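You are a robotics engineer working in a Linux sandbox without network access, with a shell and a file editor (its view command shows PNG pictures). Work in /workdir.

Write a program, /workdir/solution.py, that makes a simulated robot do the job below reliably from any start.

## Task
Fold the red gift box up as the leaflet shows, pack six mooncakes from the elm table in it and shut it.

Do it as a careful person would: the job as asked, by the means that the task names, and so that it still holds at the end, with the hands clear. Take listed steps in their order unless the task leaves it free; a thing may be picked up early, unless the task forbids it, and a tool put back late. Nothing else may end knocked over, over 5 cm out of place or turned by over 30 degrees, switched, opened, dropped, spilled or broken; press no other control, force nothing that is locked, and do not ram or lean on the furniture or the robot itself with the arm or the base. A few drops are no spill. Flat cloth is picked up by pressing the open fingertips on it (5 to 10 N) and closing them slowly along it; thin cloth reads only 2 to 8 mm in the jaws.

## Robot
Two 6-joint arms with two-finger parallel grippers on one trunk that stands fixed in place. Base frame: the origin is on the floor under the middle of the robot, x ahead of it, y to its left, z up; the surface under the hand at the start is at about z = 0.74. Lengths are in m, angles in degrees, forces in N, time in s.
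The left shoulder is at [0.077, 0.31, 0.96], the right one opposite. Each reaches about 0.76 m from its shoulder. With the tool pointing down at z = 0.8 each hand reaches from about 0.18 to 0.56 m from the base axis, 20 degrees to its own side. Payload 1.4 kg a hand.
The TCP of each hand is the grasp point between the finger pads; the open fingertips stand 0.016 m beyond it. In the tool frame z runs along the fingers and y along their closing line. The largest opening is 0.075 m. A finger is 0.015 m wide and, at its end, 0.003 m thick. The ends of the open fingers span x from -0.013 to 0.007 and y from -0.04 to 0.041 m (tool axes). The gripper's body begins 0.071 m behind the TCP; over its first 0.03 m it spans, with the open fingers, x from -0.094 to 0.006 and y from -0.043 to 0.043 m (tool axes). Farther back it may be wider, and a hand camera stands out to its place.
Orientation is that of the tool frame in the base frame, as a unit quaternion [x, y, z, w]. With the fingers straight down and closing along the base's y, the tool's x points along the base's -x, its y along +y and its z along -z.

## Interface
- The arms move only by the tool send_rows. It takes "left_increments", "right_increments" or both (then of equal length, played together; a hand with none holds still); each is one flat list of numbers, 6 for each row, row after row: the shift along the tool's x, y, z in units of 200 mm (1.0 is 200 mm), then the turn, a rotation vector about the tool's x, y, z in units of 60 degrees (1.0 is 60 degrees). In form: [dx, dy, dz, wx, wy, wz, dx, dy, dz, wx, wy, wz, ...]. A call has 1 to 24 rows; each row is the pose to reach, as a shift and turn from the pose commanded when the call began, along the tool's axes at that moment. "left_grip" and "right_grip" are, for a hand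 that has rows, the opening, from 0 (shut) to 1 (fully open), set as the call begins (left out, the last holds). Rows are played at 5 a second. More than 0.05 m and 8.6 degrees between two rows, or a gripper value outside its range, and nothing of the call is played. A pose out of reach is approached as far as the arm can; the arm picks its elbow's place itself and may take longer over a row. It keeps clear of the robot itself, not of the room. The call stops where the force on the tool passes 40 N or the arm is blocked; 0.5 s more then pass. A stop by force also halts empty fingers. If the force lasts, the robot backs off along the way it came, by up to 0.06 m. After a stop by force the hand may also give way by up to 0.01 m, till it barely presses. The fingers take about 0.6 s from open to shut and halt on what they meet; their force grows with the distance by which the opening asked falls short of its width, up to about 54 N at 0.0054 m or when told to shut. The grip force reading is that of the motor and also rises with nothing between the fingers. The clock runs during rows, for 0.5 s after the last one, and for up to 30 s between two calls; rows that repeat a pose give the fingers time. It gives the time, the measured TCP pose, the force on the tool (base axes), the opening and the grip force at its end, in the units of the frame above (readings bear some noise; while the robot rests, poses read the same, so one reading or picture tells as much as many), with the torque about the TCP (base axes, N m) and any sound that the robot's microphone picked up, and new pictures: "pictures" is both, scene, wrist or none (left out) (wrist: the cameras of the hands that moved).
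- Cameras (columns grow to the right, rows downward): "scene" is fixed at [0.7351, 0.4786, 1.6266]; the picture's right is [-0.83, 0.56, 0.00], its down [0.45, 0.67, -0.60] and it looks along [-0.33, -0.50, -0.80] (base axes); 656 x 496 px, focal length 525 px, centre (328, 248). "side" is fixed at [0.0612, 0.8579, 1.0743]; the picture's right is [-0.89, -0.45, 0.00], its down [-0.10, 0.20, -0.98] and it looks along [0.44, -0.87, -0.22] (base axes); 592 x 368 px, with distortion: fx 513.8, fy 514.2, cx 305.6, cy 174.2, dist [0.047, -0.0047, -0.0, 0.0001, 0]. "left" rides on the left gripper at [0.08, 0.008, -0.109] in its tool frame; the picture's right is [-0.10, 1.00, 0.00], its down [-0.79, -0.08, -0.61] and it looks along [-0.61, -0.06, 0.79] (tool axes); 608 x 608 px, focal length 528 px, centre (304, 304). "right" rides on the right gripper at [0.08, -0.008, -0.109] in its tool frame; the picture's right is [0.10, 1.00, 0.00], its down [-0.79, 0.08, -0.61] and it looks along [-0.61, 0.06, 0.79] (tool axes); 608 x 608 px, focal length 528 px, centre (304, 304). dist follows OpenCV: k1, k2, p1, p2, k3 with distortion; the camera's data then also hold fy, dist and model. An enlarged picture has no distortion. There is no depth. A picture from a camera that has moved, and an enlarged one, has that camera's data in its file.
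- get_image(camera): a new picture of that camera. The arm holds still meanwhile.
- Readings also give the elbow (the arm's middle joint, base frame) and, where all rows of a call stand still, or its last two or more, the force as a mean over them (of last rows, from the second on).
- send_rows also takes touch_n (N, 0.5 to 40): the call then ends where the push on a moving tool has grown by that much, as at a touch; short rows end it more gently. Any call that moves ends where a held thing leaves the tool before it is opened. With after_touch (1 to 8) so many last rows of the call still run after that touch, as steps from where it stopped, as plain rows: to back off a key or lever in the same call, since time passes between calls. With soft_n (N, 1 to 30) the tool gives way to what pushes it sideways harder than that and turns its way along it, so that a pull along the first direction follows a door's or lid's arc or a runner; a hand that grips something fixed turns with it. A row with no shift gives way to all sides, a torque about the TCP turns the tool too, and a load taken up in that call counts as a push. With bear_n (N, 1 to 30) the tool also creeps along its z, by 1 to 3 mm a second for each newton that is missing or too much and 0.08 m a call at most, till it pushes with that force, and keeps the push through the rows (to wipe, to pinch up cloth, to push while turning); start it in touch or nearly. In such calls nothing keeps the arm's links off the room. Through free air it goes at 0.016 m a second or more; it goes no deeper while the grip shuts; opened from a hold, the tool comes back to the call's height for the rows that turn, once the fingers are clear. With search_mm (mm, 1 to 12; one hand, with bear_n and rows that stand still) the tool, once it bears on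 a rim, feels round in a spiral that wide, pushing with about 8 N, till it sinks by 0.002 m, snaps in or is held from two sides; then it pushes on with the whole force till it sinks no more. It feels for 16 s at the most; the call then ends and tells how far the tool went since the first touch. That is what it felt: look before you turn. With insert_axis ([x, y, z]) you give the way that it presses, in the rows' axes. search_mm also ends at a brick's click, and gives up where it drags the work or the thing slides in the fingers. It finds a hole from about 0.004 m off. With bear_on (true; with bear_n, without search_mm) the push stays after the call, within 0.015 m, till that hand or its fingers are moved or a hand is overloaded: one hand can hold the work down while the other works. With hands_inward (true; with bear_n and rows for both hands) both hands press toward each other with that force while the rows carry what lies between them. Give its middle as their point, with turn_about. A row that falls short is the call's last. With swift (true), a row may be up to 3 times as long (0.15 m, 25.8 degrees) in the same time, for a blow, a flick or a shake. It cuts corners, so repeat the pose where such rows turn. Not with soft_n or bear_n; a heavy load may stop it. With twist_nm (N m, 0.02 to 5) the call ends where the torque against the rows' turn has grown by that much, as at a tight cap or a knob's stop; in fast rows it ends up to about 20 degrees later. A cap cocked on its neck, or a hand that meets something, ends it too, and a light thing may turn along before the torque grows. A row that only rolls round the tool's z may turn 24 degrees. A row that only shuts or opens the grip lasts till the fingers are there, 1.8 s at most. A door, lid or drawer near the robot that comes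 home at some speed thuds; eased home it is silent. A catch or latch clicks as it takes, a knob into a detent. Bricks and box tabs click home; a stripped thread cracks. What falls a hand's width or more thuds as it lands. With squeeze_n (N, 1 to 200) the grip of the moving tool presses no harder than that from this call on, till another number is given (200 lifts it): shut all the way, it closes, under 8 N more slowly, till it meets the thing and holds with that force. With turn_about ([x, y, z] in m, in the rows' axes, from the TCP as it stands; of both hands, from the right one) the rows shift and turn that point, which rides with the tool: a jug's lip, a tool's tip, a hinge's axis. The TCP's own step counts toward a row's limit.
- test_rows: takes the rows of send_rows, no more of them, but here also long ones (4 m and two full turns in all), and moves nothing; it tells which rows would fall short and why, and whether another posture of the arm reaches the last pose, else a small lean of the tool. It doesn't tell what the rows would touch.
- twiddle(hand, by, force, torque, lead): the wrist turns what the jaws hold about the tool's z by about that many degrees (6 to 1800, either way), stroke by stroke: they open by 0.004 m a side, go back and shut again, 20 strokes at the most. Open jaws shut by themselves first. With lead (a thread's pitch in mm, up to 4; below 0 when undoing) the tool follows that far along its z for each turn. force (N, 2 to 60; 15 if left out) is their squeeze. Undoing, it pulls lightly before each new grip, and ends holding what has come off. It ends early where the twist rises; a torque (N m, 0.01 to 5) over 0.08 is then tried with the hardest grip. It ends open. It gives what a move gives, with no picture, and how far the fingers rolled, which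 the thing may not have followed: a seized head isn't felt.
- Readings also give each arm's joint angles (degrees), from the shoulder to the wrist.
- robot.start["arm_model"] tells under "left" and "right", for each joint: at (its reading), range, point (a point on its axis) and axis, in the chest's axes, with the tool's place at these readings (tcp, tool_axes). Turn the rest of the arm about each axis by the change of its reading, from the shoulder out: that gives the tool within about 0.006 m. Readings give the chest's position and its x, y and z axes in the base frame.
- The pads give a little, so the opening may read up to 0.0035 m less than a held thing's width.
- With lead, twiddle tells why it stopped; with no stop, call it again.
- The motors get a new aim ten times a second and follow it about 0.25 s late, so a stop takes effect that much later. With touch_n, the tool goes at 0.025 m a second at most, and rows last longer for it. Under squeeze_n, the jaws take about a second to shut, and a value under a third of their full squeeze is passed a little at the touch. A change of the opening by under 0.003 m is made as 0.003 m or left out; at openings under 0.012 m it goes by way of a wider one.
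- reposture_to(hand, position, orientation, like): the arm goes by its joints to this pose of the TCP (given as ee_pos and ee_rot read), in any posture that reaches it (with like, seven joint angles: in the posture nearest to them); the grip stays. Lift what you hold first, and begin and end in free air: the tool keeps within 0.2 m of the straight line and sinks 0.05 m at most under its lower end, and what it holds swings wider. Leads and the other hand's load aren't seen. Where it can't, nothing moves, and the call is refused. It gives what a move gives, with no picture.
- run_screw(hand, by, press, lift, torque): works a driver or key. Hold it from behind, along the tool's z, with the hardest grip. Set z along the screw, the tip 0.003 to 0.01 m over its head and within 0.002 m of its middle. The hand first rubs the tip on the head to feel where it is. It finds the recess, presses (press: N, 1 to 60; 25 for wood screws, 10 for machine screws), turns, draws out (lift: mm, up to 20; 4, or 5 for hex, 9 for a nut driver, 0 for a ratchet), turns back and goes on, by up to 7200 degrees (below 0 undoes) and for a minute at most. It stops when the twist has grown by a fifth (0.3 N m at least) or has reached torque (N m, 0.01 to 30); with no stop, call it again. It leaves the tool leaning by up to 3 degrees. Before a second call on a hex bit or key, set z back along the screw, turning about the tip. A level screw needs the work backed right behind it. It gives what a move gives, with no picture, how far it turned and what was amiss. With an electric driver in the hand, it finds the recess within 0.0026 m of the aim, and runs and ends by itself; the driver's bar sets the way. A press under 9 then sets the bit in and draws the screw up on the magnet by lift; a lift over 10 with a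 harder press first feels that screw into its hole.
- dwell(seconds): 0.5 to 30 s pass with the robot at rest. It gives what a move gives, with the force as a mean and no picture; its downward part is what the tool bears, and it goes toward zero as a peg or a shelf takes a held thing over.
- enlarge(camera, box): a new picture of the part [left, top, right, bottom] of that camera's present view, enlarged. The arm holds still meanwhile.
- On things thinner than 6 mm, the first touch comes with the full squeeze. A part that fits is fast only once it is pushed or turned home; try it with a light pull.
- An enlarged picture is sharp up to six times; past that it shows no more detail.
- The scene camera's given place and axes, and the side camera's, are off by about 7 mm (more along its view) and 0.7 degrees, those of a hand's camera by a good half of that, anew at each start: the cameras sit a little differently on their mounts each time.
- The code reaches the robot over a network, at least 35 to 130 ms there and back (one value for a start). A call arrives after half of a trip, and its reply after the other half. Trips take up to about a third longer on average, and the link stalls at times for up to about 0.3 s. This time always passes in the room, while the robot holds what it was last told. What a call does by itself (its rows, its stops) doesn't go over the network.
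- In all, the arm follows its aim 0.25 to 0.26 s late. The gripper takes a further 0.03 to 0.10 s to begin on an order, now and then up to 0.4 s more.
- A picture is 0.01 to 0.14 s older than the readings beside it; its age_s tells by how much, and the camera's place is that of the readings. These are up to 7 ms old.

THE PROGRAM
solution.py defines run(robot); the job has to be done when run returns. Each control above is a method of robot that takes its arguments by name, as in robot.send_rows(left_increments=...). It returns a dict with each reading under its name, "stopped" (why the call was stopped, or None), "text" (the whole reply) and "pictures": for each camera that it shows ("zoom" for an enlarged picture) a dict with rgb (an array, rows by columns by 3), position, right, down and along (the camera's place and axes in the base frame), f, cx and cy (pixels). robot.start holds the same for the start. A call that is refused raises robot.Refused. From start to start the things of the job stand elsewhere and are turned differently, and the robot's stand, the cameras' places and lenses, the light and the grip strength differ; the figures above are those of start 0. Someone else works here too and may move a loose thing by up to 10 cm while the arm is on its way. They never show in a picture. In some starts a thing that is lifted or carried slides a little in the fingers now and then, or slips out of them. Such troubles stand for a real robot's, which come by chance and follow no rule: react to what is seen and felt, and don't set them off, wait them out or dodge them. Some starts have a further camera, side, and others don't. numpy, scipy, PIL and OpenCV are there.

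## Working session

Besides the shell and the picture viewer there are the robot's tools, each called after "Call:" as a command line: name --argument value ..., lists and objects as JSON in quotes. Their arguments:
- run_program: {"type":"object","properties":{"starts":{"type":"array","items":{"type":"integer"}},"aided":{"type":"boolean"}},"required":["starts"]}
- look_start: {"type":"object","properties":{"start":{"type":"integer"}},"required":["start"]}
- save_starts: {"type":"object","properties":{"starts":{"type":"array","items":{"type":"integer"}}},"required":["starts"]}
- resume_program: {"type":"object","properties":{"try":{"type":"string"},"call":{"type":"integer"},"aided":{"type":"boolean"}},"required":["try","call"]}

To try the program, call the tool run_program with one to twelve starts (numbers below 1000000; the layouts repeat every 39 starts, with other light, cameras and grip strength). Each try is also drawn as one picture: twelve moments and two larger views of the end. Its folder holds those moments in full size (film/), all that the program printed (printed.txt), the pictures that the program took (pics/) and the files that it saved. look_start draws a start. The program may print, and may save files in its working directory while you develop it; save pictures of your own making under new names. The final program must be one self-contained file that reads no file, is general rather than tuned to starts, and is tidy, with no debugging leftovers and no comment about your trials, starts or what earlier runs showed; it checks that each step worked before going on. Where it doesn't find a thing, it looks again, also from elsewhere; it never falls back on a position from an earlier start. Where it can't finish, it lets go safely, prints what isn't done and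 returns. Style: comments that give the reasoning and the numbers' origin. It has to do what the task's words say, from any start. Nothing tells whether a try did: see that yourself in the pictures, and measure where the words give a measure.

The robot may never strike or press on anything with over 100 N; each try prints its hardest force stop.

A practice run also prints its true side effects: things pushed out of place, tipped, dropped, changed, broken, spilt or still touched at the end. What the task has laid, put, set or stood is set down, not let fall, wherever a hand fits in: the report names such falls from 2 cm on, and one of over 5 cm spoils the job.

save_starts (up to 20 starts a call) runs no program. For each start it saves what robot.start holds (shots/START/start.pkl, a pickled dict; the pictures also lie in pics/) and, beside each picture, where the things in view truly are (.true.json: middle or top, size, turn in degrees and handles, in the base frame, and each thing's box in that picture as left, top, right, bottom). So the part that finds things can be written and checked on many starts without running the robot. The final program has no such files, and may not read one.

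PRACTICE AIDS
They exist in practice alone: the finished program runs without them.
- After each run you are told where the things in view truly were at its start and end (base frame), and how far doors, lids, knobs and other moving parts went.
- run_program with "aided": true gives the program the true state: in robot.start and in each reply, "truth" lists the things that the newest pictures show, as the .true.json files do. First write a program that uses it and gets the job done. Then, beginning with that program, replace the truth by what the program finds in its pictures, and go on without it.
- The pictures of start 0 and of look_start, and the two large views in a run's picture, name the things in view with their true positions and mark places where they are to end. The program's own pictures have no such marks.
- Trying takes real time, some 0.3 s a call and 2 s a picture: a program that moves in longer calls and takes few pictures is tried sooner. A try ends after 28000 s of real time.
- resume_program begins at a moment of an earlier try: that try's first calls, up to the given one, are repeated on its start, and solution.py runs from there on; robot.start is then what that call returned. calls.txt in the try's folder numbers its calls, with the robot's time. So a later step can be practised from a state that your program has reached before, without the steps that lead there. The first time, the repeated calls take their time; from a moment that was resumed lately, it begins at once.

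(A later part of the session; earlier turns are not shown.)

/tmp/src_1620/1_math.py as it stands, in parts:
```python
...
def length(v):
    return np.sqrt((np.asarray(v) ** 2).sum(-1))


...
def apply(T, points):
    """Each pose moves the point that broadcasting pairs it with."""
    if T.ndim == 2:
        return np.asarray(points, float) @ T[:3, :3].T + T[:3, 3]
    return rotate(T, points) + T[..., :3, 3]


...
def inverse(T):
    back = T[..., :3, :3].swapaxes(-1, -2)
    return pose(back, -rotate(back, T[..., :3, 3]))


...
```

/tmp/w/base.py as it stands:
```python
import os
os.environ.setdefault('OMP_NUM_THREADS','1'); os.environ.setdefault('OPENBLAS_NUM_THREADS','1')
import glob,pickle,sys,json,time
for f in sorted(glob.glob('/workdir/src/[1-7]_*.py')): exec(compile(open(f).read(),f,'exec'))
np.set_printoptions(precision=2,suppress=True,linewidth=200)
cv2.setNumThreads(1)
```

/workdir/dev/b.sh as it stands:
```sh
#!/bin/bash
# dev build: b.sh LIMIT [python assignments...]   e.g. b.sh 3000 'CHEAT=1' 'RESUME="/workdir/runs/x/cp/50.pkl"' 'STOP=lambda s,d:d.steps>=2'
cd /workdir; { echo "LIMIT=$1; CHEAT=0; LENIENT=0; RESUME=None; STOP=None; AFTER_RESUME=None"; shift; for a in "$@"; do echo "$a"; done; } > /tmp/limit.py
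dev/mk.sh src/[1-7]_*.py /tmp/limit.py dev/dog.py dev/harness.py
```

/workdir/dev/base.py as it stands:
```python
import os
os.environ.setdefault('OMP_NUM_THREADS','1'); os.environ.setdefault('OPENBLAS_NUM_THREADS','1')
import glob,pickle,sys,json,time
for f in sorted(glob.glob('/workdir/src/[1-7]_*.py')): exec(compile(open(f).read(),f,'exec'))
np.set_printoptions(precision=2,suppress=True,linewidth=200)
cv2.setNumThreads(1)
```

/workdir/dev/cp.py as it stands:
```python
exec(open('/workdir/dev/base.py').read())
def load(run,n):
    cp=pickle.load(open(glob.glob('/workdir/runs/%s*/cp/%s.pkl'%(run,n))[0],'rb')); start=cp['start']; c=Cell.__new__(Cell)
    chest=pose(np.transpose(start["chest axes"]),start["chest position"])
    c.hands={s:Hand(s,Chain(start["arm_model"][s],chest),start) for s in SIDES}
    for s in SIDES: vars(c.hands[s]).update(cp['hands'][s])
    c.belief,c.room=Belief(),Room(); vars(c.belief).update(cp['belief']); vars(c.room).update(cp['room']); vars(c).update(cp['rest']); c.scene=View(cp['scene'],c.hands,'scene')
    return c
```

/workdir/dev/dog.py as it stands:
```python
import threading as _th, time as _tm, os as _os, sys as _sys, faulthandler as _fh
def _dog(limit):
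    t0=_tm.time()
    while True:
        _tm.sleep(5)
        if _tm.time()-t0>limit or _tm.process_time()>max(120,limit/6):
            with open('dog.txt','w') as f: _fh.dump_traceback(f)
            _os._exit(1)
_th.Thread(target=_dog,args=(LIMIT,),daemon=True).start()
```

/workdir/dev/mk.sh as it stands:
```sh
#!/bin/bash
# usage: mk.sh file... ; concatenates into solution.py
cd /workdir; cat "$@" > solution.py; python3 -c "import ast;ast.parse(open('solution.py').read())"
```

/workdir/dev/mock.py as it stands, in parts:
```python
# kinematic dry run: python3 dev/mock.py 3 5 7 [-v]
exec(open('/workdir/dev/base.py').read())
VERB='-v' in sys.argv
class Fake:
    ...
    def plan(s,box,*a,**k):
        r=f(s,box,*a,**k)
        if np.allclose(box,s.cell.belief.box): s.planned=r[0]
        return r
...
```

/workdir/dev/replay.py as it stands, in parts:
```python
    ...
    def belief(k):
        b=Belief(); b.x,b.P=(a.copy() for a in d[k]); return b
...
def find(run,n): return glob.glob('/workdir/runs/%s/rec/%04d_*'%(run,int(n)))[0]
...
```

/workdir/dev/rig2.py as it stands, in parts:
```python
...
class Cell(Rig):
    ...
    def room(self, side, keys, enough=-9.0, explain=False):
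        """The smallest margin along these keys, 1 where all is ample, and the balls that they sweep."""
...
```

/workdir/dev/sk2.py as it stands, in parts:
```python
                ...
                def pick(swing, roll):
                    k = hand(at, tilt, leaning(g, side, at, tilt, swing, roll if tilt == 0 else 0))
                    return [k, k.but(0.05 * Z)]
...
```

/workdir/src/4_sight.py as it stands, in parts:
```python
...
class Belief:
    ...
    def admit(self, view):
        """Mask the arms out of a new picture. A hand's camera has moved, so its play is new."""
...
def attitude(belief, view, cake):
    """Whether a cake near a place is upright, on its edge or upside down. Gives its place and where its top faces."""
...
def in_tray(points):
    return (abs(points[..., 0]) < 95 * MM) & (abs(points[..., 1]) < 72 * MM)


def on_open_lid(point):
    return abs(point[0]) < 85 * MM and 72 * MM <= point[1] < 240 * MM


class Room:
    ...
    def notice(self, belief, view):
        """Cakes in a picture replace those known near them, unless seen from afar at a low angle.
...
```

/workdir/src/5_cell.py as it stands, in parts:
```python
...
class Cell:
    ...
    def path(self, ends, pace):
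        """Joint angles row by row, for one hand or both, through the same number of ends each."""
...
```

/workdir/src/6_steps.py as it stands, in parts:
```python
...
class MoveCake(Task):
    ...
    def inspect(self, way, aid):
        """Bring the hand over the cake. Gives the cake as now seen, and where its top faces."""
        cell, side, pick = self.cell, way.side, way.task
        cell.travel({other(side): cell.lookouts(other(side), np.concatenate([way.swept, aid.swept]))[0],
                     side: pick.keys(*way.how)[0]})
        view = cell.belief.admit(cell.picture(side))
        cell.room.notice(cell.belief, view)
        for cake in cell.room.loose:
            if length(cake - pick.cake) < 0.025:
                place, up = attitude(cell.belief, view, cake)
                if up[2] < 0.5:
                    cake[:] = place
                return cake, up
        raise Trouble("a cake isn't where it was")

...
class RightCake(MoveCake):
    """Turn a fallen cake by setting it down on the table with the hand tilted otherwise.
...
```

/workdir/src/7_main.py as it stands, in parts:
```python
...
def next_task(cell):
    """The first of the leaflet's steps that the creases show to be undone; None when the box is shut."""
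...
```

Call:
run_program --starts '[145,147,149,200,204,208]' --aided true

```text
start 145: the program ran to its end; ended at 346 s after 152 calls; force stops 0; side effects: none; picture: runs/132_start145/film.png
truly, at the start (base frame, m): red gift box middle [0.421, -0.016, 0.741], turned -174.0 degrees; mooncake middle [0.412, 0.251, 0.753], turned -23.0 degrees; red gift box inside top [0.421, -0.018, 0.743], turned -174.0 degrees; mooncake middle [0.418, -0.391, 0.753], turned -13.0 degrees; mooncake middle [0.312, 0.231, 0.753], turned -123.0 degrees; mooncake middle [0.513, 0.219, 0.753], turned -31.0 degrees; mooncake middle [0.31, -0.328, 0.753], turned -38.0 degrees; mooncake middle [0.653, -0.259, 0.753], turned 0.0 degrees; red gift box right front ear middle [0.294, 0.066, 0.741], turned to 0.0 degrees (shut 90.0, open 0.0); red gift box wall top middle [0.408, 0.102, 0.741], turned to -0.0 degrees (shut 90.0, open 0.0); red gift box inner wall middle [0.405, 0.125, 0.741], turned to 0.0 degrees (shut 90.0, open 0.0); red gift box front wall middle [0.411, 0.078, 0.741], turned to -0.0 degrees (shut 90.0, open 0.0); red gift box right back ear middle [0.316, -0.123, 0.741], turned to 0.0 degrees (shut 90.0, open 0.0); red gift box right side middle [0.305, -0.029, 0.741], turned to 0.0 degrees (shut 90.0, open 0.0); red gift box right lid wing middle [0.335, -0.214, 0.741], turned to 0.0 degrees (shut 90.0, open 0.0); red gift box back wall middle [0.432, -0.111, 0.741], turned to -0.0 degrees (shut 90.0, open 0.0)
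truly, at the end (base frame, m): red gift box middle [0.421, -0.016, 0.741], turned -174.0 degrees; mooncake middle [0.484, -0.388, 0.753], turned -12.0 degrees; red gift box inside top [0.421, -0.018, 0.743], turned -174.0 degrees; mooncake middle [0.382, -0.368, 0.753], turned -13.0 degrees; mooncake middle [0.513, 0.22, 0.753], turned -60.0 degrees; mooncake middle [0.312, 0.231, 0.753], turned -123.0 degrees; mooncake middle [0.31, -0.328, 0.753], turned -38.0 degrees; mooncake middle [0.653, -0.259, 0.753], turned 0.0 degrees; red gift box inner wall middle [0.405, 0.125, 0.741], turned to 0.0 degrees (shut 90.0, open 0.0); red gift box left front ear middle [0.527, 0.092, 0.741], turned to 0.0 degrees (shut 90.0, open 0.0); red gift box wall top middle [0.408, 0.102, 0.741], turned to -0.0 degrees (shut 90.0, open 0.0); red gift box front wall middle [0.411, 0.078, 0.741], turned to -0.0 degrees (shut 90.0, open 0.0); yellow lead middle [0.423, 0.395, 0.742]; red gift box left side middle [0.538, -0.003, 0.741], turned to 0.0 degrees (shut 90.0, open 0.0); red gift box right lid wing middle [0.335, -0.214, 0.741], turned to 0.0 degrees (shut 90.0, open 0.0); green lead middle [0.343, 0.395, 0.742]
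truly, parts that move: red gift box right front ear turns from 90 (shut) to 0 (open) degrees: 0 at the start, 0 to 0 on the way, 0 at the end; red gift box wall top turns from 90 (shut) to 0 (open) degrees: -0 at the start, -0 to -0 on the way, -0 at the end; red gift box inner wall turns from 90 (shut) to 0 (open) degrees: 0 at the start, 0 to 0 on the way, 0 at the end; red gift box front wall turns from 90 (shut) to 0 (open) degrees: -0 at the start, -0 to -0 on the way, -0 at the end; red gift box right back ear turns from 90 (shut) to 0 (open) degrees: 0 at the start, 0 to 0 on the way, 0 at the end; red gift box right side turns from 90 (shut) to 0 (open) degrees: 0 at the start, 0 to 0 on the way, 0 at the end; red gift box right lid wing turns from 90 (shut) to 0 (open) degrees: 0 at the start, 0 to 0 on the way, 0 at the end; red gift box back wall turns from 90 (shut) to 0 (open) degrees: -0 at the start, -0 to -0 on the way, -0 at the end

start 147: the program ran to its end; ended at 344 s after 160 calls; force stops 0; side effects: none; picture: runs/132_start147/film.png
truly, at the start (base frame, m): red gift box middle [0.402, -0.026, 0.741], turned 150.0 degrees; mooncake middle [0.268, 0.15, 0.753], turned -78.0 degrees; red gift box inside top [0.401, -0.028, 0.743], turned 150.0 degrees; mooncake middle [0.641, -0.33, 0.753], turned 11.0 degrees; mooncake middle [0.54, 0.173, 0.753], turned 30.0 degrees; mooncake middle [0.41, -0.345, 0.753], turned -31.0 degrees; mooncake middle [0.498, -0.226, 0.753], turned -49.0 degrees; mooncake middle [0.452, 0.232, 0.753], turned -69.0 degrees; red gift box right side middle [0.3, 0.033, 0.741], turned to 0.0 degrees (shut 90.0, open 0.0); red gift box lid middle [0.309, -0.185, 0.741], turned to 0.0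 degrees (shut 90.0, open 0.0); red gift box right front ear middle [0.349, 0.116, 0.741], turned to 0.0 degrees (shut 90.0, open 0.0); red gift box back wall middle [0.354, -0.108, 0.741], turned to -0.0 degrees (shut 90.0, open 0.0); red gift box left lid wing middle [0.401, -0.242, 0.741], turned to 0.0 degrees (shut 90.0, open 0.0); red gift box left back ear middle [0.456, -0.166, 0.741], turned to 0.0 degrees (shut 90.0, open 0.0); red gift box front wall middle [0.449, 0.056, 0.741], turned to -0.0 degrees (shut 90.0, open 0.0); red gift box lid flap middle [0.267, -0.259, 0.741], turned to 0.0 degrees (shut 90.0, open 0.0)
truly, at the end (base frame, m): red gift box middle [0.402, -0.026, 0.741], turned 150.0 degrees; mooncake middle [0.421, -0.394, 0.753], turned -51.0 degrees; red gift box inside top [0.401, -0.028, 0.743], turned 150.0 degrees; mooncake middle [0.454, 0.226, 0.753], turned -30.0 degrees; mooncake middle [0.54, 0.173, 0.753], turned 30.0 degrees; mooncake middle [0.268, 0.15, 0.753], turned -78.0 degrees; mooncake middle [0.498, -0.226, 0.753], turned -49.0 degrees; mooncake middle [0.641, -0.33, 0.753], turned 11.0 degrees; red gift box inner wall middle [0.473, 0.097, 0.741], turned to 0.0 degrees (shut 90.0, open 0.0); red gift box wall top middle [0.461, 0.077, 0.741], turned to -0.0 degrees (shut 90.0, open 0.0); red gift box front wall middle [0.449, 0.056, 0.741], turned to -0.0 degrees (shut 90.0, open 0.0); red gift box right front ear middle [0.349, 0.116, 0.741], turned to 0.0 degrees (shut 90.0, open 0.0); red gift box left front ear middle [0.551, -0.001, 0.741], turned to 0.0 degrees (shut 90.0, open 0.0); red gift box lid flap middle [0.267, -0.259, 0.741], turned to 0.0 degrees (shut 90.0, open 0.0); yellow lead middle [0.423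, 0.395, 0.742]; red gift box lid middle [0.309, -0.185, 0.741], turned to 0.0 degrees (shut 90.0, open 0.0)
truly, parts that move: red gift box right side turns from 90 (shut) to 0 (open) degrees: 0 at the start, 0 to 0 on the way, 0 at the end; red gift box lid turns from 90 (shut) to 0 (open) degrees: 0 at the start, 0 to 0 on the way, 0 at the end; red gift box right front ear turns from 90 (shut) to 0 (open) degrees: 0 at the start, 0 to 0 on the way, 0 at the end; red gift box back wall turns from 90 (shut) to 0 (open) degrees: -0 at the start, -0 to -0 on the way, -0 at the end; red gift box left lid wing turns from 90 (shut) to 0 (open) degrees: 0 at the start, 0 to 0 on the way, 0 at the end; red gift box left back ear turns from 90 (shut) to 0 (open) degrees: 0 at the start, 0 to 0 on the way, 0 at the end; red gift box front wall turns from 90 (shut) to 0 (open) degrees: -0 at the start, -0 to -0 on the way, -0 at the end; red gift box lid flap turns from 90 (shut) to 0 (open) degrees: 0 at the start, 0 to 0 on the way, 0 at the end

start 149: the program ran to its end; ended at 394 s after 172 calls; force stops 0; side effects: none; picture: runs/132_start149/film.png
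truly, at the start (base frame, m): red gift box middle [0.422, 0.037, 0.741], turned -179.0 degrees; mooncake middle [0.487, -0.297, 0.753], turned -10.0 degrees; red gift box inside top [0.422, 0.035, 0.743], turned -179.0 degrees; mooncake middle [0.638, -0.2, 0.753], turned 44.0 degrees; mooncake middle [0.501, 0.286, 0.753], turned -73.0 degrees; mooncake middle [0.642, 0.145, 0.753], turned 20.0 degrees; mooncake middle [0.407, -0.313, 0.753], turned -39.0 degrees; mooncake middle [0.353, 0.274, 0.753], turned -104.0 degrees; red gift box right lid wing middle [0.317, -0.152, 0.741], turned to 0.0 degrees (shut 90.0, open 0.0); red gift box lid middle [0.425, -0.147, 0.741], turned to 0.0 degrees (shut 90.0, open 0.0); red gift box lid flap middle [0.426, -0.233, 0.741], turned to 0.0 degrees (shut 90.0, open 0.0); red gift box right back ear middle [0.306, -0.059, 0.741], turned to 0.0 degrees (shut 90.0, open 0.0); red gift box back wall middle [0.423, -0.058, 0.741], turned to -0.0 degrees (shut 90.0, open 0.0); red gift box left lid wing middle [0.532, -0.149, 0.741], turned to 0.0 degrees (shut 90.0, open 0.0); green lead middle [0.393, 0.445, 0.742]; wide green plug middle [0.372, 0.559, 0.744], turned -107.0 degrees
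truly, at the end (base frame, m): red gift box middle [0.422, 0.037, 0.741], turned -179.0 degrees; mooncake middle [0.412, -0.309, 0.753], turned -63.0 degrees; red gift box inside top [0.422, 0.035, 0.743], turned -179.0 degrees; mooncake middle [0.504, -0.318, 0.764], turned 55.0 degrees; mooncake middle [0.591, -0.295, 0.753], turned -130.0 degrees; mooncake middle [0.642, 0.145, 0.753], turned 20.0 degrees; mooncake middle [0.501, 0.286, 0.753], turned -73.0 degrees; mooncake middle [0.638, -0.2, 0.753], turned 44.0 degrees; red gift box lid flap middle [0.426, -0.233, 0.741], turned to 0.0 degrees (shut 90.0, open 0.0); red gift box left lid wing middle [0.532, -0.149, 0.741], turned to 0.0 degrees (shut 90.0, open 0.0); red gift box lid middle [0.425, -0.147, 0.741], turned to 0.0 degrees (shut 90.0, open 0.0); red gift box left back ear middle [0.54, -0.055, 0.741], turned to 0.0 degrees (shut 90.0, open 0.0); red gift box right front ear middle [0.304, 0.131, 0.741], turned to 0.0 degrees (shut 90.0, open 0.0); red gift box back wall middle [0.423, -0.058, 0.741], turned to -0.0 degrees (shut 90.0, open 0.0); red gift box right lid wing middle [0.317, -0.152, 0.741], turned to 0.0 degrees (shut 90.0, open 0.0); red gift box inner wall middle [0.42, 0.179, 0.741], turned to 0.0 degrees (shut 90.0, open 0.0)
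truly, parts that move: red gift box right lid wing turns from 90 (shut) to 0 (open) degrees: 0 at the start, 0 to 0 on the way, 0 at the end; red gift box lid turns from 90 (shut) to 0 (open) degrees: 0 at the start, 0 to 0 on the way, 0 at the end; red gift box lid flap turns from 90 (shut) to 0 (open) degrees: 0 at the start, 0 to 0 on the way, 0 at the end; red gift box right back ear turns from 90 (shut) to 0 (open) degrees: 0 at the start, 0 to 0 on the way, 0 at the end; red gift box back wall turns from 90 (shut) to 0 (open) degrees: -0 at the start, -0 to -0 on the way, -0 at the end; red gift box left lid wing turns from 90 (shut) to 0 (open) degrees: 0 at the start, 0 to 0 on the way, 0 at the end; red gift box right front ear turns from 90 (shut) to 0 (open) degrees: 0 at the start, 0 to 0 on the way, 0 at the end; red gift box inner wall turns from 90 (shut) to 0 (open) degrees: 0 at the start, 0 to 0 on the way, 0 at the end

start 200: the program ran to its end; ended at 378 s after 170 calls; force stops 0; side effects: none; picture: runs/132_start200/film.png
truly, at the start (base frame, m): red gift box middle [0.489, 0.034, 0.741], turned 177.0 degrees; mooncake middle [0.38, 0.276, 0.753], turned -67.0 degrees; red gift box inside top [0.489, 0.032, 0.743], turned 177.0 degrees; mooncake middle [0.512, 0.303, 0.753], turned -12.0 degrees; mooncake middle [0.547, -0.307, 0.753], turned -17.0 degrees; mooncake middle [0.461, -0.312, 0.753], turned -73.0 degrees; mooncake middle [0.592, 0.319, 0.753], turned 35.0 degrees; mooncake middle [0.669, -0.322, 0.753], turned 31.0 degrees; red gift box right lid wing middle [0.372, -0.147, 0.741], turned to 0.0 degrees (shut 90.0, open 0.0); red gift box right back ear middle [0.367, -0.053, 0.741], turned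 to 0.0 degrees (shut 90.0, open 0.0); wide green plug middle [0.422, 0.559, 0.744], turned -107.0 degrees; green lead middle [0.443, 0.445, 0.742]; red gift box lid middle [0.479, -0.15, 0.741], turned to 0.0 degrees (shut 90.0, open 0.0); small green plug middle [0.464, 0.557, 0.744], turned 88.0 degrees; red gift box lid flap middle [0.474, -0.235, 0.741], turned to 0.0 degrees (shut 90.0, open 0.0); red gift box right side middle [0.372, 0.041, 0.741], turned to 0.0 degrees (shut 90.0, open 0.0)
truly, at the end (base frame, m): red gift box middle [0.489, 0.034, 0.741], turned 177.0 degrees; mooncake middle [0.368, -0.317, 0.764], turned -165.0 degrees; red gift box inside top [0.489, 0.032, 0.743], turned 177.0 degrees; mooncake middle [0.442, -0.342, 0.753], turned -123.0 degrees; mooncake middle [0.516, 0.297, 0.753], turned 155.0 degrees; mooncake middle [0.547, -0.307, 0.753], turned -17.0 degrees; mooncake middle [0.592, 0.319, 0.753], turned 35.0 degrees; mooncake middle [0.669, -0.322, 0.753], turned 31.0 degrees; green lead middle [0.443, 0.445, 0.742]; yellow lead middle [0.523, 0.445, 0.742]; red gift box inner wall middle [0.497, 0.176, 0.741], turned to 0.0 degrees (shut 90.0, open 0.0); red gift box wall top middle [0.496, 0.153, 0.741], turned to -0.0 degrees (shut 90.0, open 0.0); red gift box front wall middle [0.494, 0.129, 0.741], turned to -0.0 degrees (shut 90.0, open 0.0); red gift box right front ear middle [0.378, 0.137, 0.741], turned to 0.0 degrees (shut 90.0, open 0.0); red gift box left front ear middle [0.611, 0.124, 0.741], turned to 0.0 degrees (shut 90.0, open 0.0); small green plug middle [0.464, 0.557, 0.744], turned 88.0 degrees
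truly, parts that move: red gift box right lid wing turns from 90 (shut) to 0 (open) degrees: 0 at the start, 0 to 0 on the way, 0 at the end; red gift box right back ear turns from 90 (shut) to 0 (open) degrees: 0 at the start, 0 to 0 on the way, 0 at the end; red gift box lid turns from 90 (shut) to 0 (open) degrees: 0 at the start, 0 to 0 on the way, 0 at the end; red gift box lid flap turns from 90 (shut) to 0 (open) degrees: 0 at the start, 0 to 0 on the way, 0 at the end; red gift box right side turns from 90 (shut) to 0 (open) degrees: 0 at the start, 0 to 0 on the way, 0 at the end; red gift box right front ear turns from 90 (shut) to 0 (open) degrees: 0 at the start, 0 to 0 on the way, 0 at the end; red gift box inner wall turns from 90 (shut) to 0 (open) degrees: 0 at the start, 0 to 0 on the way, 0 at the end; red gift box back wall turns from 90 (shut) to 0 (open) degrees: -0 at the start, -0 to -0 on the way, -0 at the end

start 204: the program ran to its end; ended at 321 s after 141 calls; force stops 0; side effects: none; picture: runs/132_start204/film.png
truly, at the start (base frame, m): red gift box middle [0.477, 0.024, 0.741], turned 179.0 degrees; mooncake middle [0.505, -0.314, 0.753], turned -17.0 degrees; red gift box inside top [0.477, 0.022, 0.743], turned 179.0 degrees; mooncake middle [0.612, -0.326, 0.753], turned 4.0 degrees; mooncake middle [0.599, 0.31, 0.753], turned -8.0 degrees; mooncake middle [0.361, 0.268, 0.753], turned -111.0 degrees; mooncake middle [0.422, -0.319, 0.753], turned -74.0 degrees; mooncake middle [0.463, 0.266, 0.753], turned -12.0 degrees; red gift box right lid wing middle [0.368, -0.162, 0.741], turned to 0.0 degrees (shut 90.0, open 0.0); red gift box right back ear middle [0.36, -0.069, 0.741], turned to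 0.0 degrees (shut 90.0, open 0.0); red gift box lid middle [0.476, -0.16, 0.741], turned to 0.0 degrees (shut 90.0, open 0.0); red gift box lid flap middle [0.475, -0.245, 0.741], turned to 0.0 degrees (shut 90.0, open 0.0); red gift box back wall middle [0.476, -0.071, 0.741], turned to -0.0 degrees (shut 90.0, open 0.0); green lead middle [0.393, 0.445, 0.742]; wide green plug middle [0.372, 0.559, 0.744], turned -107.0 degrees; red gift box right side middle [0.36, 0.025, 0.741], turned to 0.0 degrees (shut 90.0, open 0.0)
truly, at the end (base frame, m): red gift box middle [0.477, 0.024, 0.742], turned 179.0 degrees; mooncake middle [0.406, -0.351, 0.753], turned -138.0 degrees; red gift box inside top [0.477, 0.022, 0.743], turned 179.0 degrees; mooncake middle [0.412, -0.106, 0.756], turned -93.0 degrees; mooncake middle [0.323, -0.316, 0.753], turned 124.0 degrees; mooncake middle [0.505, -0.314, 0.753], turned -17.0 degrees; mooncake middle [0.599, 0.31, 0.753], turned -8.0 degrees; mooncake middle [0.612, -0.326, 0.753], turned 4.0 degrees; red gift box right lid wing middle [0.368, -0.162, 0.742], turned to 0.0 degrees (shut 90.0, open 0.0); red gift box lid flap middle [0.475, -0.245, 0.741], turned to 0.0 degrees (shut 90.0, open 0.0); red gift box lid middle [0.476, -0.16, 0.741], turned to 0.0 degrees (shut 90.0, open 0.0); red gift box right back ear middle [0.36, -0.069, 0.742], turned to 0.0 degrees (shut 90.0, open 0.0); red gift box back wall middle [0.476, -0.071, 0.741], turned to -0.0 degrees (shut 90.0, open 0.0); red gift box right front ear middle [0.361, 0.122, 0.742], turned to 0.0 degrees (shut 90.0, open 0.0); red gift box left lid wing middle [0.583, -0.164, 0.742], turned to 0.0 degrees (shut 90.0, open 0.0); red gift box inner wall middle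 [0.479, 0.166, 0.741], turned to 0.0 degrees (shut 90.0, open 0.0)
truly, parts that move: red gift box right lid wing turns from 90 (shut) to 0 (open) degrees: 0 at the start, 0 to 0 on the way, 0 at the end; red gift box right back ear turns from 90 (shut) to 0 (open) degrees: 0 at the start, 0 to 0 on the way, 0 at the end; red gift box lid turns from 90 (shut) to 0 (open) degrees: 0 at the start, 0 to 0 on the way, 0 at the end; red gift box lid flap turns from 90 (shut) to 0 (open) degrees: 0 at the start, 0 to 0 on the way, 0 at the end; red gift box back wall turns from 90 (shut) to 0 (open) degrees: -0 at the start, -0 to -0 on the way, -0 at the end; red gift box right side turns from 90 (shut) to 0 (open) degrees: 0 at the start, 0 to 0 on the way, 0 at the end; red gift box right front ear turns from 90 (shut) to 0 (open) degrees: 0 at the start, 0 to 0 on the way, 0 at the end; red gift box inner wall turns from 90 (shut) to 0 (open) degrees: 0 at the start, 0 to 0 on the way, 0 at the end

start 208: the program ran to its end; ended at 257 s after 113 calls; force stops 0; side effects: none; picture: runs/132_start208/film.png
truly, at the start (base frame, m): red gift box middle [0.387, 0.036, 0.741], turned 153.0 degrees; mooncake middle [0.437, -0.297, 0.753], turned -40.0 degrees; red gift box inside top [0.386, 0.035, 0.743], turned 153.0 degrees; mooncake middle [0.35, -0.314, 0.753], turned -53.0 degrees; mooncake middle [0.346, 0.26, 0.753], turned -115.0 degrees; mooncake middle [0.484, -0.183, 0.753], turned 34.0 degrees; mooncake middle [0.54, 0.268, 0.753], turned 12.0 degrees; mooncake middle [0.457, 0.3, 0.753], turned -28.0 degrees; red gift box right side middle [0.282, 0.088, 0.741], turned to 0.0 degrees (shut 90.0, open 0.0); red gift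 box right front ear middle [0.325, 0.175, 0.741], turned to 0.0 degrees (shut 90.0, open 0.0); red gift box right lid wing middle [0.207, -0.083, 0.741], turned to 0.0 degrees (shut 90.0, open 0.0); red gift box lid middle [0.305, -0.129, 0.741], turned to -0.0 degrees (shut 90.0, open 0.0); red gift box right back ear middle [0.24, 0.004, 0.741], turned to 0.0 degrees (shut 90.0, open 0.0); red gift box back wall middle [0.345, -0.049, 0.741], turned to -0.0 degrees (shut 90.0, open 0.0); red gift box front wall middle [0.429, 0.121, 0.741], turned to -0.0 degrees (shut 90.0, open 0.0); red gift box wall top middle [0.44, 0.142, 0.741], turned to -0.0 degrees (shut 90.0, open 0.0)
truly, at the end (base frame, m): red gift box middle [0.387, 0.036, 0.742], turned 153.0 degrees; mooncake middle [0.418, -0.295, 0.753], turned 10.0 degrees; red gift box inside top [0.386, 0.035, 0.743], turned 153.0 degrees; mooncake middle [0.54, 0.168, 0.753], turned -49.0 degrees; mooncake middle [0.447, 0.324, 0.753], turned -18.0 degrees; mooncake middle [0.484, -0.183, 0.753], turned 34.0 degrees; mooncake middle [0.346, 0.26, 0.753], turned -115.0 degrees; mooncake middle [0.35, -0.314, 0.753], turned -53.0 degrees; red gift box inner wall middle [0.45, 0.163, 0.741], turned to 0.0 degrees (shut 90.0, open 0.0); yellow lead middle [0.423, 0.445, 0.742]; red gift box wall top middle [0.44, 0.142, 0.741], turned to 0.0 degrees (shut 90.0, open 0.0); red gift box right front ear middle [0.325, 0.175, 0.741], turned to -0.0 degrees (shut 90.0, open 0.0); green lead middle [0.343, 0.445, 0.742]; red gift box front wall middle [0.429, 0.121, 0.741], turned to -0.0 degrees (shut 90.0, open 0.0); red gift box lid flap middle [0.267, -0.205, 0.741], turned to 0.0 degrees (shut 90.0, open 0.0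); red gift box left front ear middle [0.535, 0.07, 0.741], turned to -0.0 degrees (shut 90.0, open 0.0)
truly, parts that move: red gift box right side turns from 90 (shut) to 0 (open) degrees: 0 at the start, 0 to 0 on the way, 0 at the end; red gift box right front ear turns from 90 (shut) to 0 (open) degrees: 0 at the start, 0 to 0 on the way, -0 at the end; red gift box right lid wing turns from 90 (shut) to 0 (open) degrees: 0 at the start, 0 to 0 on the way, 0 at the end; red gift box lid turns from 90 (shut) to 0 (open) degrees: -0 at the start, -0 to -0 on the way, 0 at the end; red gift box right back ear turns from 90 (shut) to 0 (open) degrees: 0 at the start, 0 to 0 on the way, 0 at the end; red gift box back wall turns from 90 (shut) to 0 (open) degrees: -0 at the start, -0 to -0 on the way, -0 at the end; red gift box front wall turns from 90 (shut) to 0 (open) degrees: -0 at the start, -0 to -0 on the way, -0 at the end; red gift box wall top turns from 90 (shut) to 0 (open) degrees: -0 at the start, -0 to -0 on the way, 0 at the end
```

```bash
cd /workdir; for s in 145 147 149 200 204 208; do echo "=== $s"; python3 - <<E
import re
for l in open('runs/132_start$s/out.txt'):
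    l=l.rstrip()
    if l.startswith('  look') or 'calibrate' in l:
        c=l.split('cakes')[-1]
        if c!=' 6+0': print('   cakes',c)
    elif 'attitude' in l:
        m=re.search(r'attitude \[(.*?)\].*, (\d+)\)$',l); z=float(m.group(1).split(',')[2]); t=int(m.group(2))
        if abs(z-[1,0,-1][(t>30)+(t>130)])>.5: print('  WRONG',l)
    elif l.startswith('MoveCake') or 'call ' in l: pass
    else: print(re.sub(r'\.\d{3,}','',l.split('[real')[0])[:130])
E
done
```

```text
=== 145
== spoil (90,) [ 413.7 -389.6  766. ]
Wrong@20 0.71 right (-35, 240) (50, 165, (84)) [ 414. -390.]->[ 444. -426.] 
RightCake@36 0.69 right (40, (529)) (-35, 240, (15)) [ 442. -427.]->[ 474. -396.] 
== upright after 1
== spoil (90, 180) [405.8 252.2 766. ]
Wrong@52 0.70 right (50, 210) (-35, 225, (84)) [406. 252.]->[ 384. -366.] 
Wrong@66 0.42 right (0, (405)) (50, 105, (140)) [ 388. -370.]->[ 354. -396.] 
   cakes  5+0
LOST, seeking
RightCake@87 0.66 right (50, 105) (-35, 240, (95)) [ 345. -381.]->[ 384. -396.] 
RightCake@104 0.27 right (0, (59)) (50, 210, (39)) [ 382. -401.]->[ 386. -359.] 
== upright after 2
== spoil (90,) [506.1 221.4 766. ]
Wrong@121 0.72 left (-35, 270) (50, 180, (84)) [506. 221.]->[534. 174.] 
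RightCake@137 0.94 left (50, (180)) (-35, 255, (5)) [539. 174.]->[502. 226.] 
== upright after 1
END
[sim 346 calls 152 real 325 cpu 71 rss 433]
=== 147
== spoil (90,) [ 419.8 -339.1  766. ]
Wrong@20 0.70 right (-35, 300) (50, 225, (85)) [ 420. -339.]->[ 458. -364.] 
RightCake@36 0.95 right (40, (-125)) (-35, 285, (15)) [ 460. -366.]->[ 428. -394.] 
== upright after 1
== spoil (90, 180) [457.9 237.3 766. ]
Wrong@51 0.64 left (-35, 300) (50, 165, (85)) [458. 237.]->[608. 116.] 
Wrong@65 0.72 left (40, (164)) (50, 165, (100)) [608. 103.]->[608. 146.] 
RightCake@82 1.02 left (50, (156)) (-22, 105, (18)) [614. 161.]->[455. 240.] 
   cakes  7+0
  WRONG     attitude [-0.2, -1.0, -0.0] [-65.7 -38.3 -50. ] truth (array([ 99.3, -63.6]), 0.753, 0)
  TROUBLE@98 a cake isn't where it was in ['do:2627', 'inspect:2623']
== upright after 2
== spoil (90,) [455.  240.2 766. ]
Wrong@106 0.72 left (-35, 300) (50, 180, (84)) [455. 240.]->[623. 146.] 
RightCake@123 1.02 left (50, (149)) (-22, 105, (18)) [624. 140.]->[455. 234.] 
  TROUBLE@127 the left jaws don't hold what they should in ['do:2707', 'carry:2651', 'pinch:1309']
  TROUBLE@127 the left jaws don't hold what they should in ['do:2633', 'do:2994', 'do:2707']
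RightCake@136 1.02 left (50, (176)) (-22, 105, (18)) [610. 152.]->[455. 234.] 
   cakes  7+0
  WRONG     attitude [-0.4, -0.9, -0.0] [-65.8 -38.3 -50.3] truth (array([113. , -50.9]), 0.753, 0)
  TROUBLE@152 a cake isn't where it was in ['do:2627', 'inspect:2623']
== upright after 3
END
[sim 344 calls 160 real 335 cpu 74 rss 433]
=== 149
== spoil (90,) [ 408.5 -311.3  766. ]
Wrong@20 0.73 right (-35, 300) (50, 135, (84)) [ 409. -311.]->[ 438. -348.] 
RightCake@37 0.72 right (40, (502)) (-35, 300, (15)) [ 438. -352.]->[ 408. -318.] 
== upright after 1
== spoil (90, 180) [ 480.6 -297.4  766. ]
Wrong@53 0.71 right (-35, 270) (50, 150, (84)) [ 481. -297.]->[ 468. -348.] 
Wrong@67 0.55 right (0, (510)) (50, 165, (140)) [ 471. -360.]->[ 498. -318.] 
RightCake@83 0.68 right (50, 150) (-35, 255, (95)) [ 467. -311.]->[ 473. -353.] 
RightCake@99 1.02 right (40, (149)) (40, 105, (89)) [ 470. -360.]->[ 498. -318.] 
  TROUBLE@101 a cake isn't where it was in ['do:2703', 'inspect:2623']
  TROUBLE@101 a cake isn't where it was in ['do:2633', 'do:2994', 'do:2703']
RightCake@110 0.72 right (20, (74)) (50, 165, (59)) [ 470. -361.]->[ 498. -318.] 
RightCake@126 0.71 right (-35, 285) (50, 165, (95)) [ 546. -320.]->[ 498. -318.] 
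   cakes  7+0
== spoil (90,) [349.4 272.9 766. ]
Wrong@140 0.58 right (50, 240) (-35, 285, (85)) [349. 273.]->[ 558. -288.] 
   cakes  7+0
RightCake@157 0.72 right (-35, (286)) (50, 240, (5)) [ 546. -284.]->[ 588. -288.] 
   cakes  7+0
== upright after 1
END
[sim 394 calls 172 real 391 cpu 86 rss 433]
=== 200
== spoil (90,) [379.7 278.  766. ]
Wrong@20 0.73 left (-35, 255) (50, 120, (84)) [380. 278.]->[ 366. -316.] 
RightCake@38 0.78 right (40, (131)) (-35, 270, (15)) [ 366. -325.]->[ 366. -376.] 
  TROUBLE@40 a cake isn't where it was in ['do:2703', 'inspect:2623']
  TROUBLE@40 a cake isn't where it was in ['do:2633', 'do:2994', 'do:2703']
RightCake@57 0.76 right (40, (132)) (-35, 270, (15)) [ 366. -325.]->[ 366. -376.] 
  TROUBLE@59 a cake isn't where it was in ['do:2703', 'inspect:2623']
  TROUBLE@59 a cake isn't where it was in ['do:2633', 'do:2994', 'do:2703']
== spoil (90, 180) [ 460.3 -310.   766. ]
Wrong@73 0.71 right (50, 150) (-35, 285, (85)) [ 460. -310.]->[ 486. -346.] 
   cakes  7+0
Wrong@87 0.55 right (0, (104)) (50, 210, (139)) [ 486. -346.]->[ 456. -316.] 
   cakes  5+0
LOST, seeking
RightCake@106 0.71 right (40, 150) (-35, 300, (104)) [ 425. -335.]->[ 457. -312.] 
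RightCake@123 0.72 right (0, (-234)) (50, 165, (39)) [ 456. -298.]->[ 456. -346.] 
== upright after 2
== spoil (90,) [510.8 305.2 766. ]
Wrong@138 0.72 left (-35, 300) (50, 240, (85)) [511. 305.]->[377. 280.] 
RightCake@154 0.92 left (40, (-129)) (-35, 90, (15)) [373. 288.]->[509. 307.] 
== upright after 1
END
[sim 378 calls 170 real 367 cpu 87 rss 436]
=== 204
== spoil (90,) [ 415.7 -320.2  766. ]
Wrong@20 0.68 right (50, 135) (-35, 300, (84)) [ 416. -320.]->[ 372. -320.] 
RightCake@37 0.68 right (40, (127)) (-35, 285, (15)) [ 371. -326.]->[ 414. -324.] 
== upright after 1
== spoil (90, 180) [456.7 265.8 766. ]
Wrong@53 0.71 left (-35, 285) (50, 150, (85)) [457. 266.]->[ 342. -290.] 
  TROUBLE@61 row 1 (row 1: the arm would meet the other arm; short by 0.02 m and 5.0 degrees) in ['do:2844', 'carry:2669', 'do:130
   cakes  5+0
LOST, seeking
Wrong@80 0.72 right (0, (149)) (50, 120, (140)) [ 416. -318.]->[ 378. -330.] 
   cakes  5+0
== upright after 0
== spoil (90,) [354.1 267.7 766. ]
Wrong@95 0.71 right (50, 240) (-35, 300, (84)) [354. 268.]->[ 312. -260.] 
   cakes  5+0
RightCake@112 0.84 right (-35, (-75)) (40, 105, (14)) [ 317. -269.]->[ 312. -320.] 
   cakes  5+0
missing, seeking
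== upright after 1
END
[sim 321 calls 141 real 322 cpu 60 rss 434]
=== 208
== spoil (90,) [ 432.4 -296.5  766. ]
Wrong@20 0.65 right (50, 240) (-35, 135, (84)) [ 432. -297.]->[ 442. -256.] 
RightCake@36 0.71 right (-22, (-225)) (50, 270, (18)) [ 442. -247.]->[ 412. -286.] 
== upright after 1
== spoil (90, 180) [454.  300.3 766. ]
Wrong@52 0.72 left (-35, 300) (50, 180, (85)) [454. 300.]->[592. 134.] 
  TROUBLE@58 what was held has left the jaws in ['do:2844', 'carry:2656', 'do:1301']
LOST, seeking
Wrong@64 0.72 left (0, (179)) (50, 120, (140)) [526. 271.]->[532. 194.] 
== upright after 0
== spoil (90,) [448.3 311.1 766. ]
Wrong@80 0.72 left (50, 165) (-35, 300, (84)) [448. 311.]->[534. 268.] 
RightCake@97 0.72 left (-35, (-59)) (50, 180, (4)) [538. 264.]->[443. 322.] 
== upright after 1
END
[sim 257 calls 113 real 260 cpu 54 rss 433]
```

```bash
cd /workdir; python3 - <<'E'
import sys; sys.path.insert(0,'/workdir/dev'); from ed import *
sub(6,"""        for cake in cell.room.loose:
            if length(cake - pick.cake) < 0.025:
                place, up = attitude(cell.belief, view, cake)
                if up[2] < 0.5:
                    cake[:] = place
                return cake, up
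""","""        for cake in [cake for cake in cell.room.loose if length(cake - pick.cake) < 0.044]:
            # On its edge a cake stands twice as high, so until that is known it seems too far off.
            place, up = attitude(cell.belief, view, (cake + pick.cake) / 2)
            if up[2] < 0.5:
                cake[:] = place
            if length(cake - pick.cake) < 0.025:
                return cake, up
""",1)
E
tail -32 runs/128_start151/out.txt | cut -c1-170; ls runs/128_start151/cp | sort -n | tail -14 | tr '\n' ' '; echo; tail -12 runs/127_start136/out.txt | cut -c1-170; ls runs/127_start136/cp | sort -n | tail -6 | tr '\n' ' '
```

```text
  look@370 t=707 v3 1.2s B(0.426,0.060,172) fr89 ri81 in98 ba32 li12 fl5 sN88 sF88 feN90 feF90 beN87 beF87 wN89 wF89 | err(5,3,-0.3)   cakes 6+0
flap@370 0.87 right (10, 0, -20, 1) (0, -1, 0)  [real 945 cpu 37]
  look@388 t=742 v3 1.2s B(0.427,0.064,171) fr89 ri82 in97 ba32 li12 fl70 sN89 sF89 feN90 feF90 beN87 beF87 wN89 wF89 | err(4,3,-0.6)  STALE? ba=12 VISION FAIL cakes 6+0
c1@388 1.02 left (18, 105) (18, 150) [456. 280.]->[480.  21.] [real 1011 cpu 42]
  look@402 t=771 v3 1.3s B(0.427,0.064,171) fr89 ri82 in97 ba11 li12 fl70 sN89 sF89 feN90 feF90 beN87 beF87 wN89 wF89 | err(4,3,-0.6)   cakes 5+1
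c2@402 0.81 left (8, 195) (8, 60) [334. 313.]->[488.  78.] [real 1046 cpu 47]
   call 407 stopped in row 5 (left hand): the held thing left the tool; the commanded pose is now the measured one  
  TROUBLE@408 what was held has left the jaws in ['do:2546', 'do:1241', 'both:1238']
  look@414 t=796 v3 1.2s B(0.427,0.064,171) fr89 ri82 in97 ba11 li12 fl70 sN89 sF89 feN90 feF90 beN87 beF87 wN89 wF89 | err(4,3,-0.6)   cakes 5+1
c2@414 0.77 left (30, 270) (30, 240) [347. 300.]->[488.  78.] [real 1075 cpu 52]
   call 419 stopped in row 10 (left hand): the held thing left the tool; the commanded pose is now the measured one  
  TROUBLE@420 what was held has left the jaws in ['do:2546', 'do:1241', 'both:1238']
  look@426 t=828 v3 1.3s B(0.427,0.064,171) fr89 ri82 in97 ba11 li12 fl70 sN89 sF89 feN90 feF90 beN87 beF87 wN89 wF89 | err(4,3,-0.6)   cakes 5+1
c2@426 0.89 left (30, 105) (30, 120) [449. 186.]->[488.  78.] [real 1106 cpu 56]
  look@440 t=854 v3 1.3s B(0.427,0.064,171) fr89 ri82 in97 ba11 li12 fl70 sN89 sF89 feN90 feF90 beN87 beF87 wN89 wF89 | err(4,3,-0.6)   cakes 4+2
c3@440 0.87 right (30, 225) (30, 180) [ 469. -275.]->[422.  30.] [real 1136 cpu 61]
  look@454 t=882 v3 1.3s B(0.428,0.064,171) fr89 ri82 in97 ba11 li12 fl70 sN89 sF89 feN90 feF90 beN87 beF87 wN89 wF89 | err(4,3,-0.6)   cakes 3+3
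c4@454 0.62 left (-10, 210) (-10, 75) [205. 234.]->[431.  87.] [real 1172 cpu 66]
  look@468 t=916 v3 1.2s B(0.428,0.064,171) fr89 ri82 in97 ba11 li12 fl70 sN89 sF89 feN90 feF90 beN87 beF87 wN89 wF89 | err(4,3,-0.6)   cakes 2+4
c5@468 0.75 right (0, 180) (0, 210) [ 326. -343.]->[365.  39.] [real 1209 cpu 71]
  look@483 t=946 v3 1.3s B(0.428,0.064,171) fr89 ri82 in97 ba11 li12 fl70 sN89 sF89 feN90 feF90 beN87 beF87 wN89 wF89 | err(4,3,-0.6)   cakes 1+5
MoveCake@483 0.69 right (-10, 135) (-10, 165) [ 226. -181.]->[ 334. -232.] [real 1250 cpu 79]
  look@496 t=978 v3 1.2s B(0.428,0.064,171) fr89 ri82 in97 ba11 li12 fl70 sN89 sF89 feN90 feF90 beN87 beF87 wN89 wF89 | err(4,3,-0.6)   cakes 1+5
c6@496 0.74 right (18, 135) (18, 225) [ 334. -232.]->[374.  95.] [real 1281 cpu 83]
  look@510 t=1008 v3 1.2s B(0.427,0.064,171) fr89 ri82 in97 ba5 li12 fl70 sN89 sF89 feN90 feF90 beN87 beF87 wN89 wF89 | err(4,3,-0.7)   cakes 0+6
ShutLid@510 0.65 left (35, -1) (55, 0, 1)  [real 1312 cpu 85]
   call 520 stopped in row 5 (left hand): the held thing left the tool; the commanded pose is now the measured one  
  look@539 t=1068 v3 1.0s B(0.430,0.066,171) fr89 ri82 in97 ba87 li93 fl86 sN89 sF89 feN90 feF91 beN89 beF89 wN89 wF89 | err(4,2,-0.2)   cakes 0+6
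PressLid@539 1.04 left (0, 240)   [real 1408 cpu 87]
  look@548 t=1087 v3 0.5s B(0.430,0.067,171) fr89 ri82 in97 ba87 li95 fl84 sN90 sF89 feN90 feF90 beN89 beF89 wN89 wF89 | err(4,2,-0.2) wN-10 fl-51 VISION FAIL cakes 0+6
END
[sim 1087 calls 548 real 1427 cpu 87 rss 432]
359.pkl 370.pkl 388.pkl 402.pkl 414.pkl 426.pkl 440.pkl 454.pkl 468.pkl 483.pkl 496.pkl 510.pkl 539.pkl 548.pkl 
c6@474 0.73 right (18, 135) (18, 225) [ 358. -300.]->[366.  91.] [real 1170 cpu 74]
   call 479 stopped in row 16 (right hand): the held thing left the tool; the commanded pose is now the measured one  
  TROUBLE@481 what was held has left the jaws in ['do:2530', 'do:1241', 'both:1238']
  look@487 t=939 v3 1.2s B(0.420,0.060,172) fr89 ri84 in95 li5 fl70 sN89 sF89 feN90 feF90 beN87 beF87 wN89 wF89 | err(9,8,-0.3) ri-4 in+4  cakes 0+5
  look@503 t=957 v3 1.2s B(0.420,0.060,172) fr89 ri84 in95 li5 fl70 sN89 sF89 feN90 feF90 beN87 beF87 wN89 wF89 | err(9,8,-0.3) ri-4 in+4  cakes 0+5
  look@519 t=976 v3 0.8s B(0.420,0.060,172) fr89 ri84 in95 li5 fl70 sN89 sF89 feN90 feF90 beN87 beF87 wN89 wF89 | err(9,8,-0.3) ri-4 in+4  cakes 0+5
  look@535 t=994 v3 1.1s B(0.420,0.060,172) fr89 ri84 in95 li5 fl70 sN89 sF89 feN90 feF90 beN87 beF87 wN89 wF89 | err(9,8,-0.3) ri-4 in+4  cakes 0+5
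  look@551 t=1013 v3 1.2s B(0.420,0.060,172) fr89 ri84 in95 li5 fl70 sN89 sF89 feN90 feF90 beN87 beF87 wN89 wF89 | err(9,8,-0.3) ri-4 in+4  cakes 0+5
  look@567 t=1037 v3 1.3s B(0.420,0.060,172) fr89 ri84 in95 li5 fl70 sN89 sF89 feN90 feF90 beN87 beF87 wN89 wF89 | err(9,8,-0.3) ri-4 in+4  cakes 0+5
  look@583 t=1056 v3 1.3s B(0.420,0.060,172) fr89 ri84 in95 li5 fl70 sN89 sF89 feN90 feF90 beN87 beF87 wN89 wF89 | err(9,8,-0.3) ri-4 in+4  cakes 0+5
END
[sim 1069 calls 595 real 1335 cpu 104 rss 437]
```

```bash
cd /workdir; grep -E "^ *42[4-7]\b" runs/128_start151/calls.txt | cut -c1-150; grep -E "^ *48[5-8]\b" runs/127_start136/calls.txt | cut -c1-150; cat > /tmp/t2.py <<'E'
exec(open('/workdir/dev/replay.py').read().split("if __name__")[0]); rload=load
exec(open('/workdir/dev/cp.py').read().split('\n',1)[1])
for run,n in (('128_start151',426),('127_start136',487)):
    c=load(run,n); c.pressed=False; d,views,b0,b1,room=rload(find(run,n))
    for v in views:
        x=c.belief.x.copy(),c.belief.P.copy(); c.belief.admit(v); c.belief.x,c.belief.P=x
    if n==426: c.room.packed=c.room.packed[:1]
    for v in views: c.room.notice(c.belief,v)
    L=[apply(inverse(c.belief.box),k) for k in c.room.loose]; print(run,'loose',(np.array(L)*1000).round().tolist(),'packed',len(c.room.packed))
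    t=time.time(); task=next_task(c); s,way,aid=task.plan(c.belief.box); print(task.name,s,way and (way.side,way.how,way.task.top),time.time()-t)
    cake=[k for k,l in zip(c.room.loose,L) if in_tray(l) or on_open_lid(l)]
    if cake:
        r=RightCake(c,cake[0],-Z); s,way,aid=r.plan(c.belief.box,16); print('right',s,way and (way.side,way.how,aid.how,aid.task.top),time.time()-t)
E
python3 /tmp/t2.py
```

```text
424 828.1 s enlarge
425 828.2 s get_image
426 828.3 s get_image
427 836.6 s send_rows
485 938.9 s enlarge
486 939.0 s get_image
487 939.1 s get_image
488 942.4 s send_rows
128_start151 loose [[-3.0, -124.0, 26.0], [246.0, -135.0, 26.0], [163.0, 272.0, 26.0], [-92.0, 329.0, 26.0], [40.0, 417.0, 26.0]] packed 1
cake 2 0.8946966131172219 ('left', (30, 105), array([-0.  , -0.12,  0.03])) 2.237844228744507
127_start136 loose [[50.0, 132.0, 26.0]] packed 5
cake 6 0.7456972345094509 ('left', (18, 165), array([0.05, 0.13, 0.03])) 1.725116491317749
right 0.6065207811124784 ('right', (-35, 150), (50, 225, np.float64(95.00410587406071)), array([-0.05,  0.33,  0.03])) 5.691240549087524
```

```bash
cd /workdir; dev/b.sh 3000 'RESUME=("127_start136",487)' 'AFTER_RESUME=lambda c:(setattr(c,"pressed",False),c.look(True))'
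```

```text
(no output)
```

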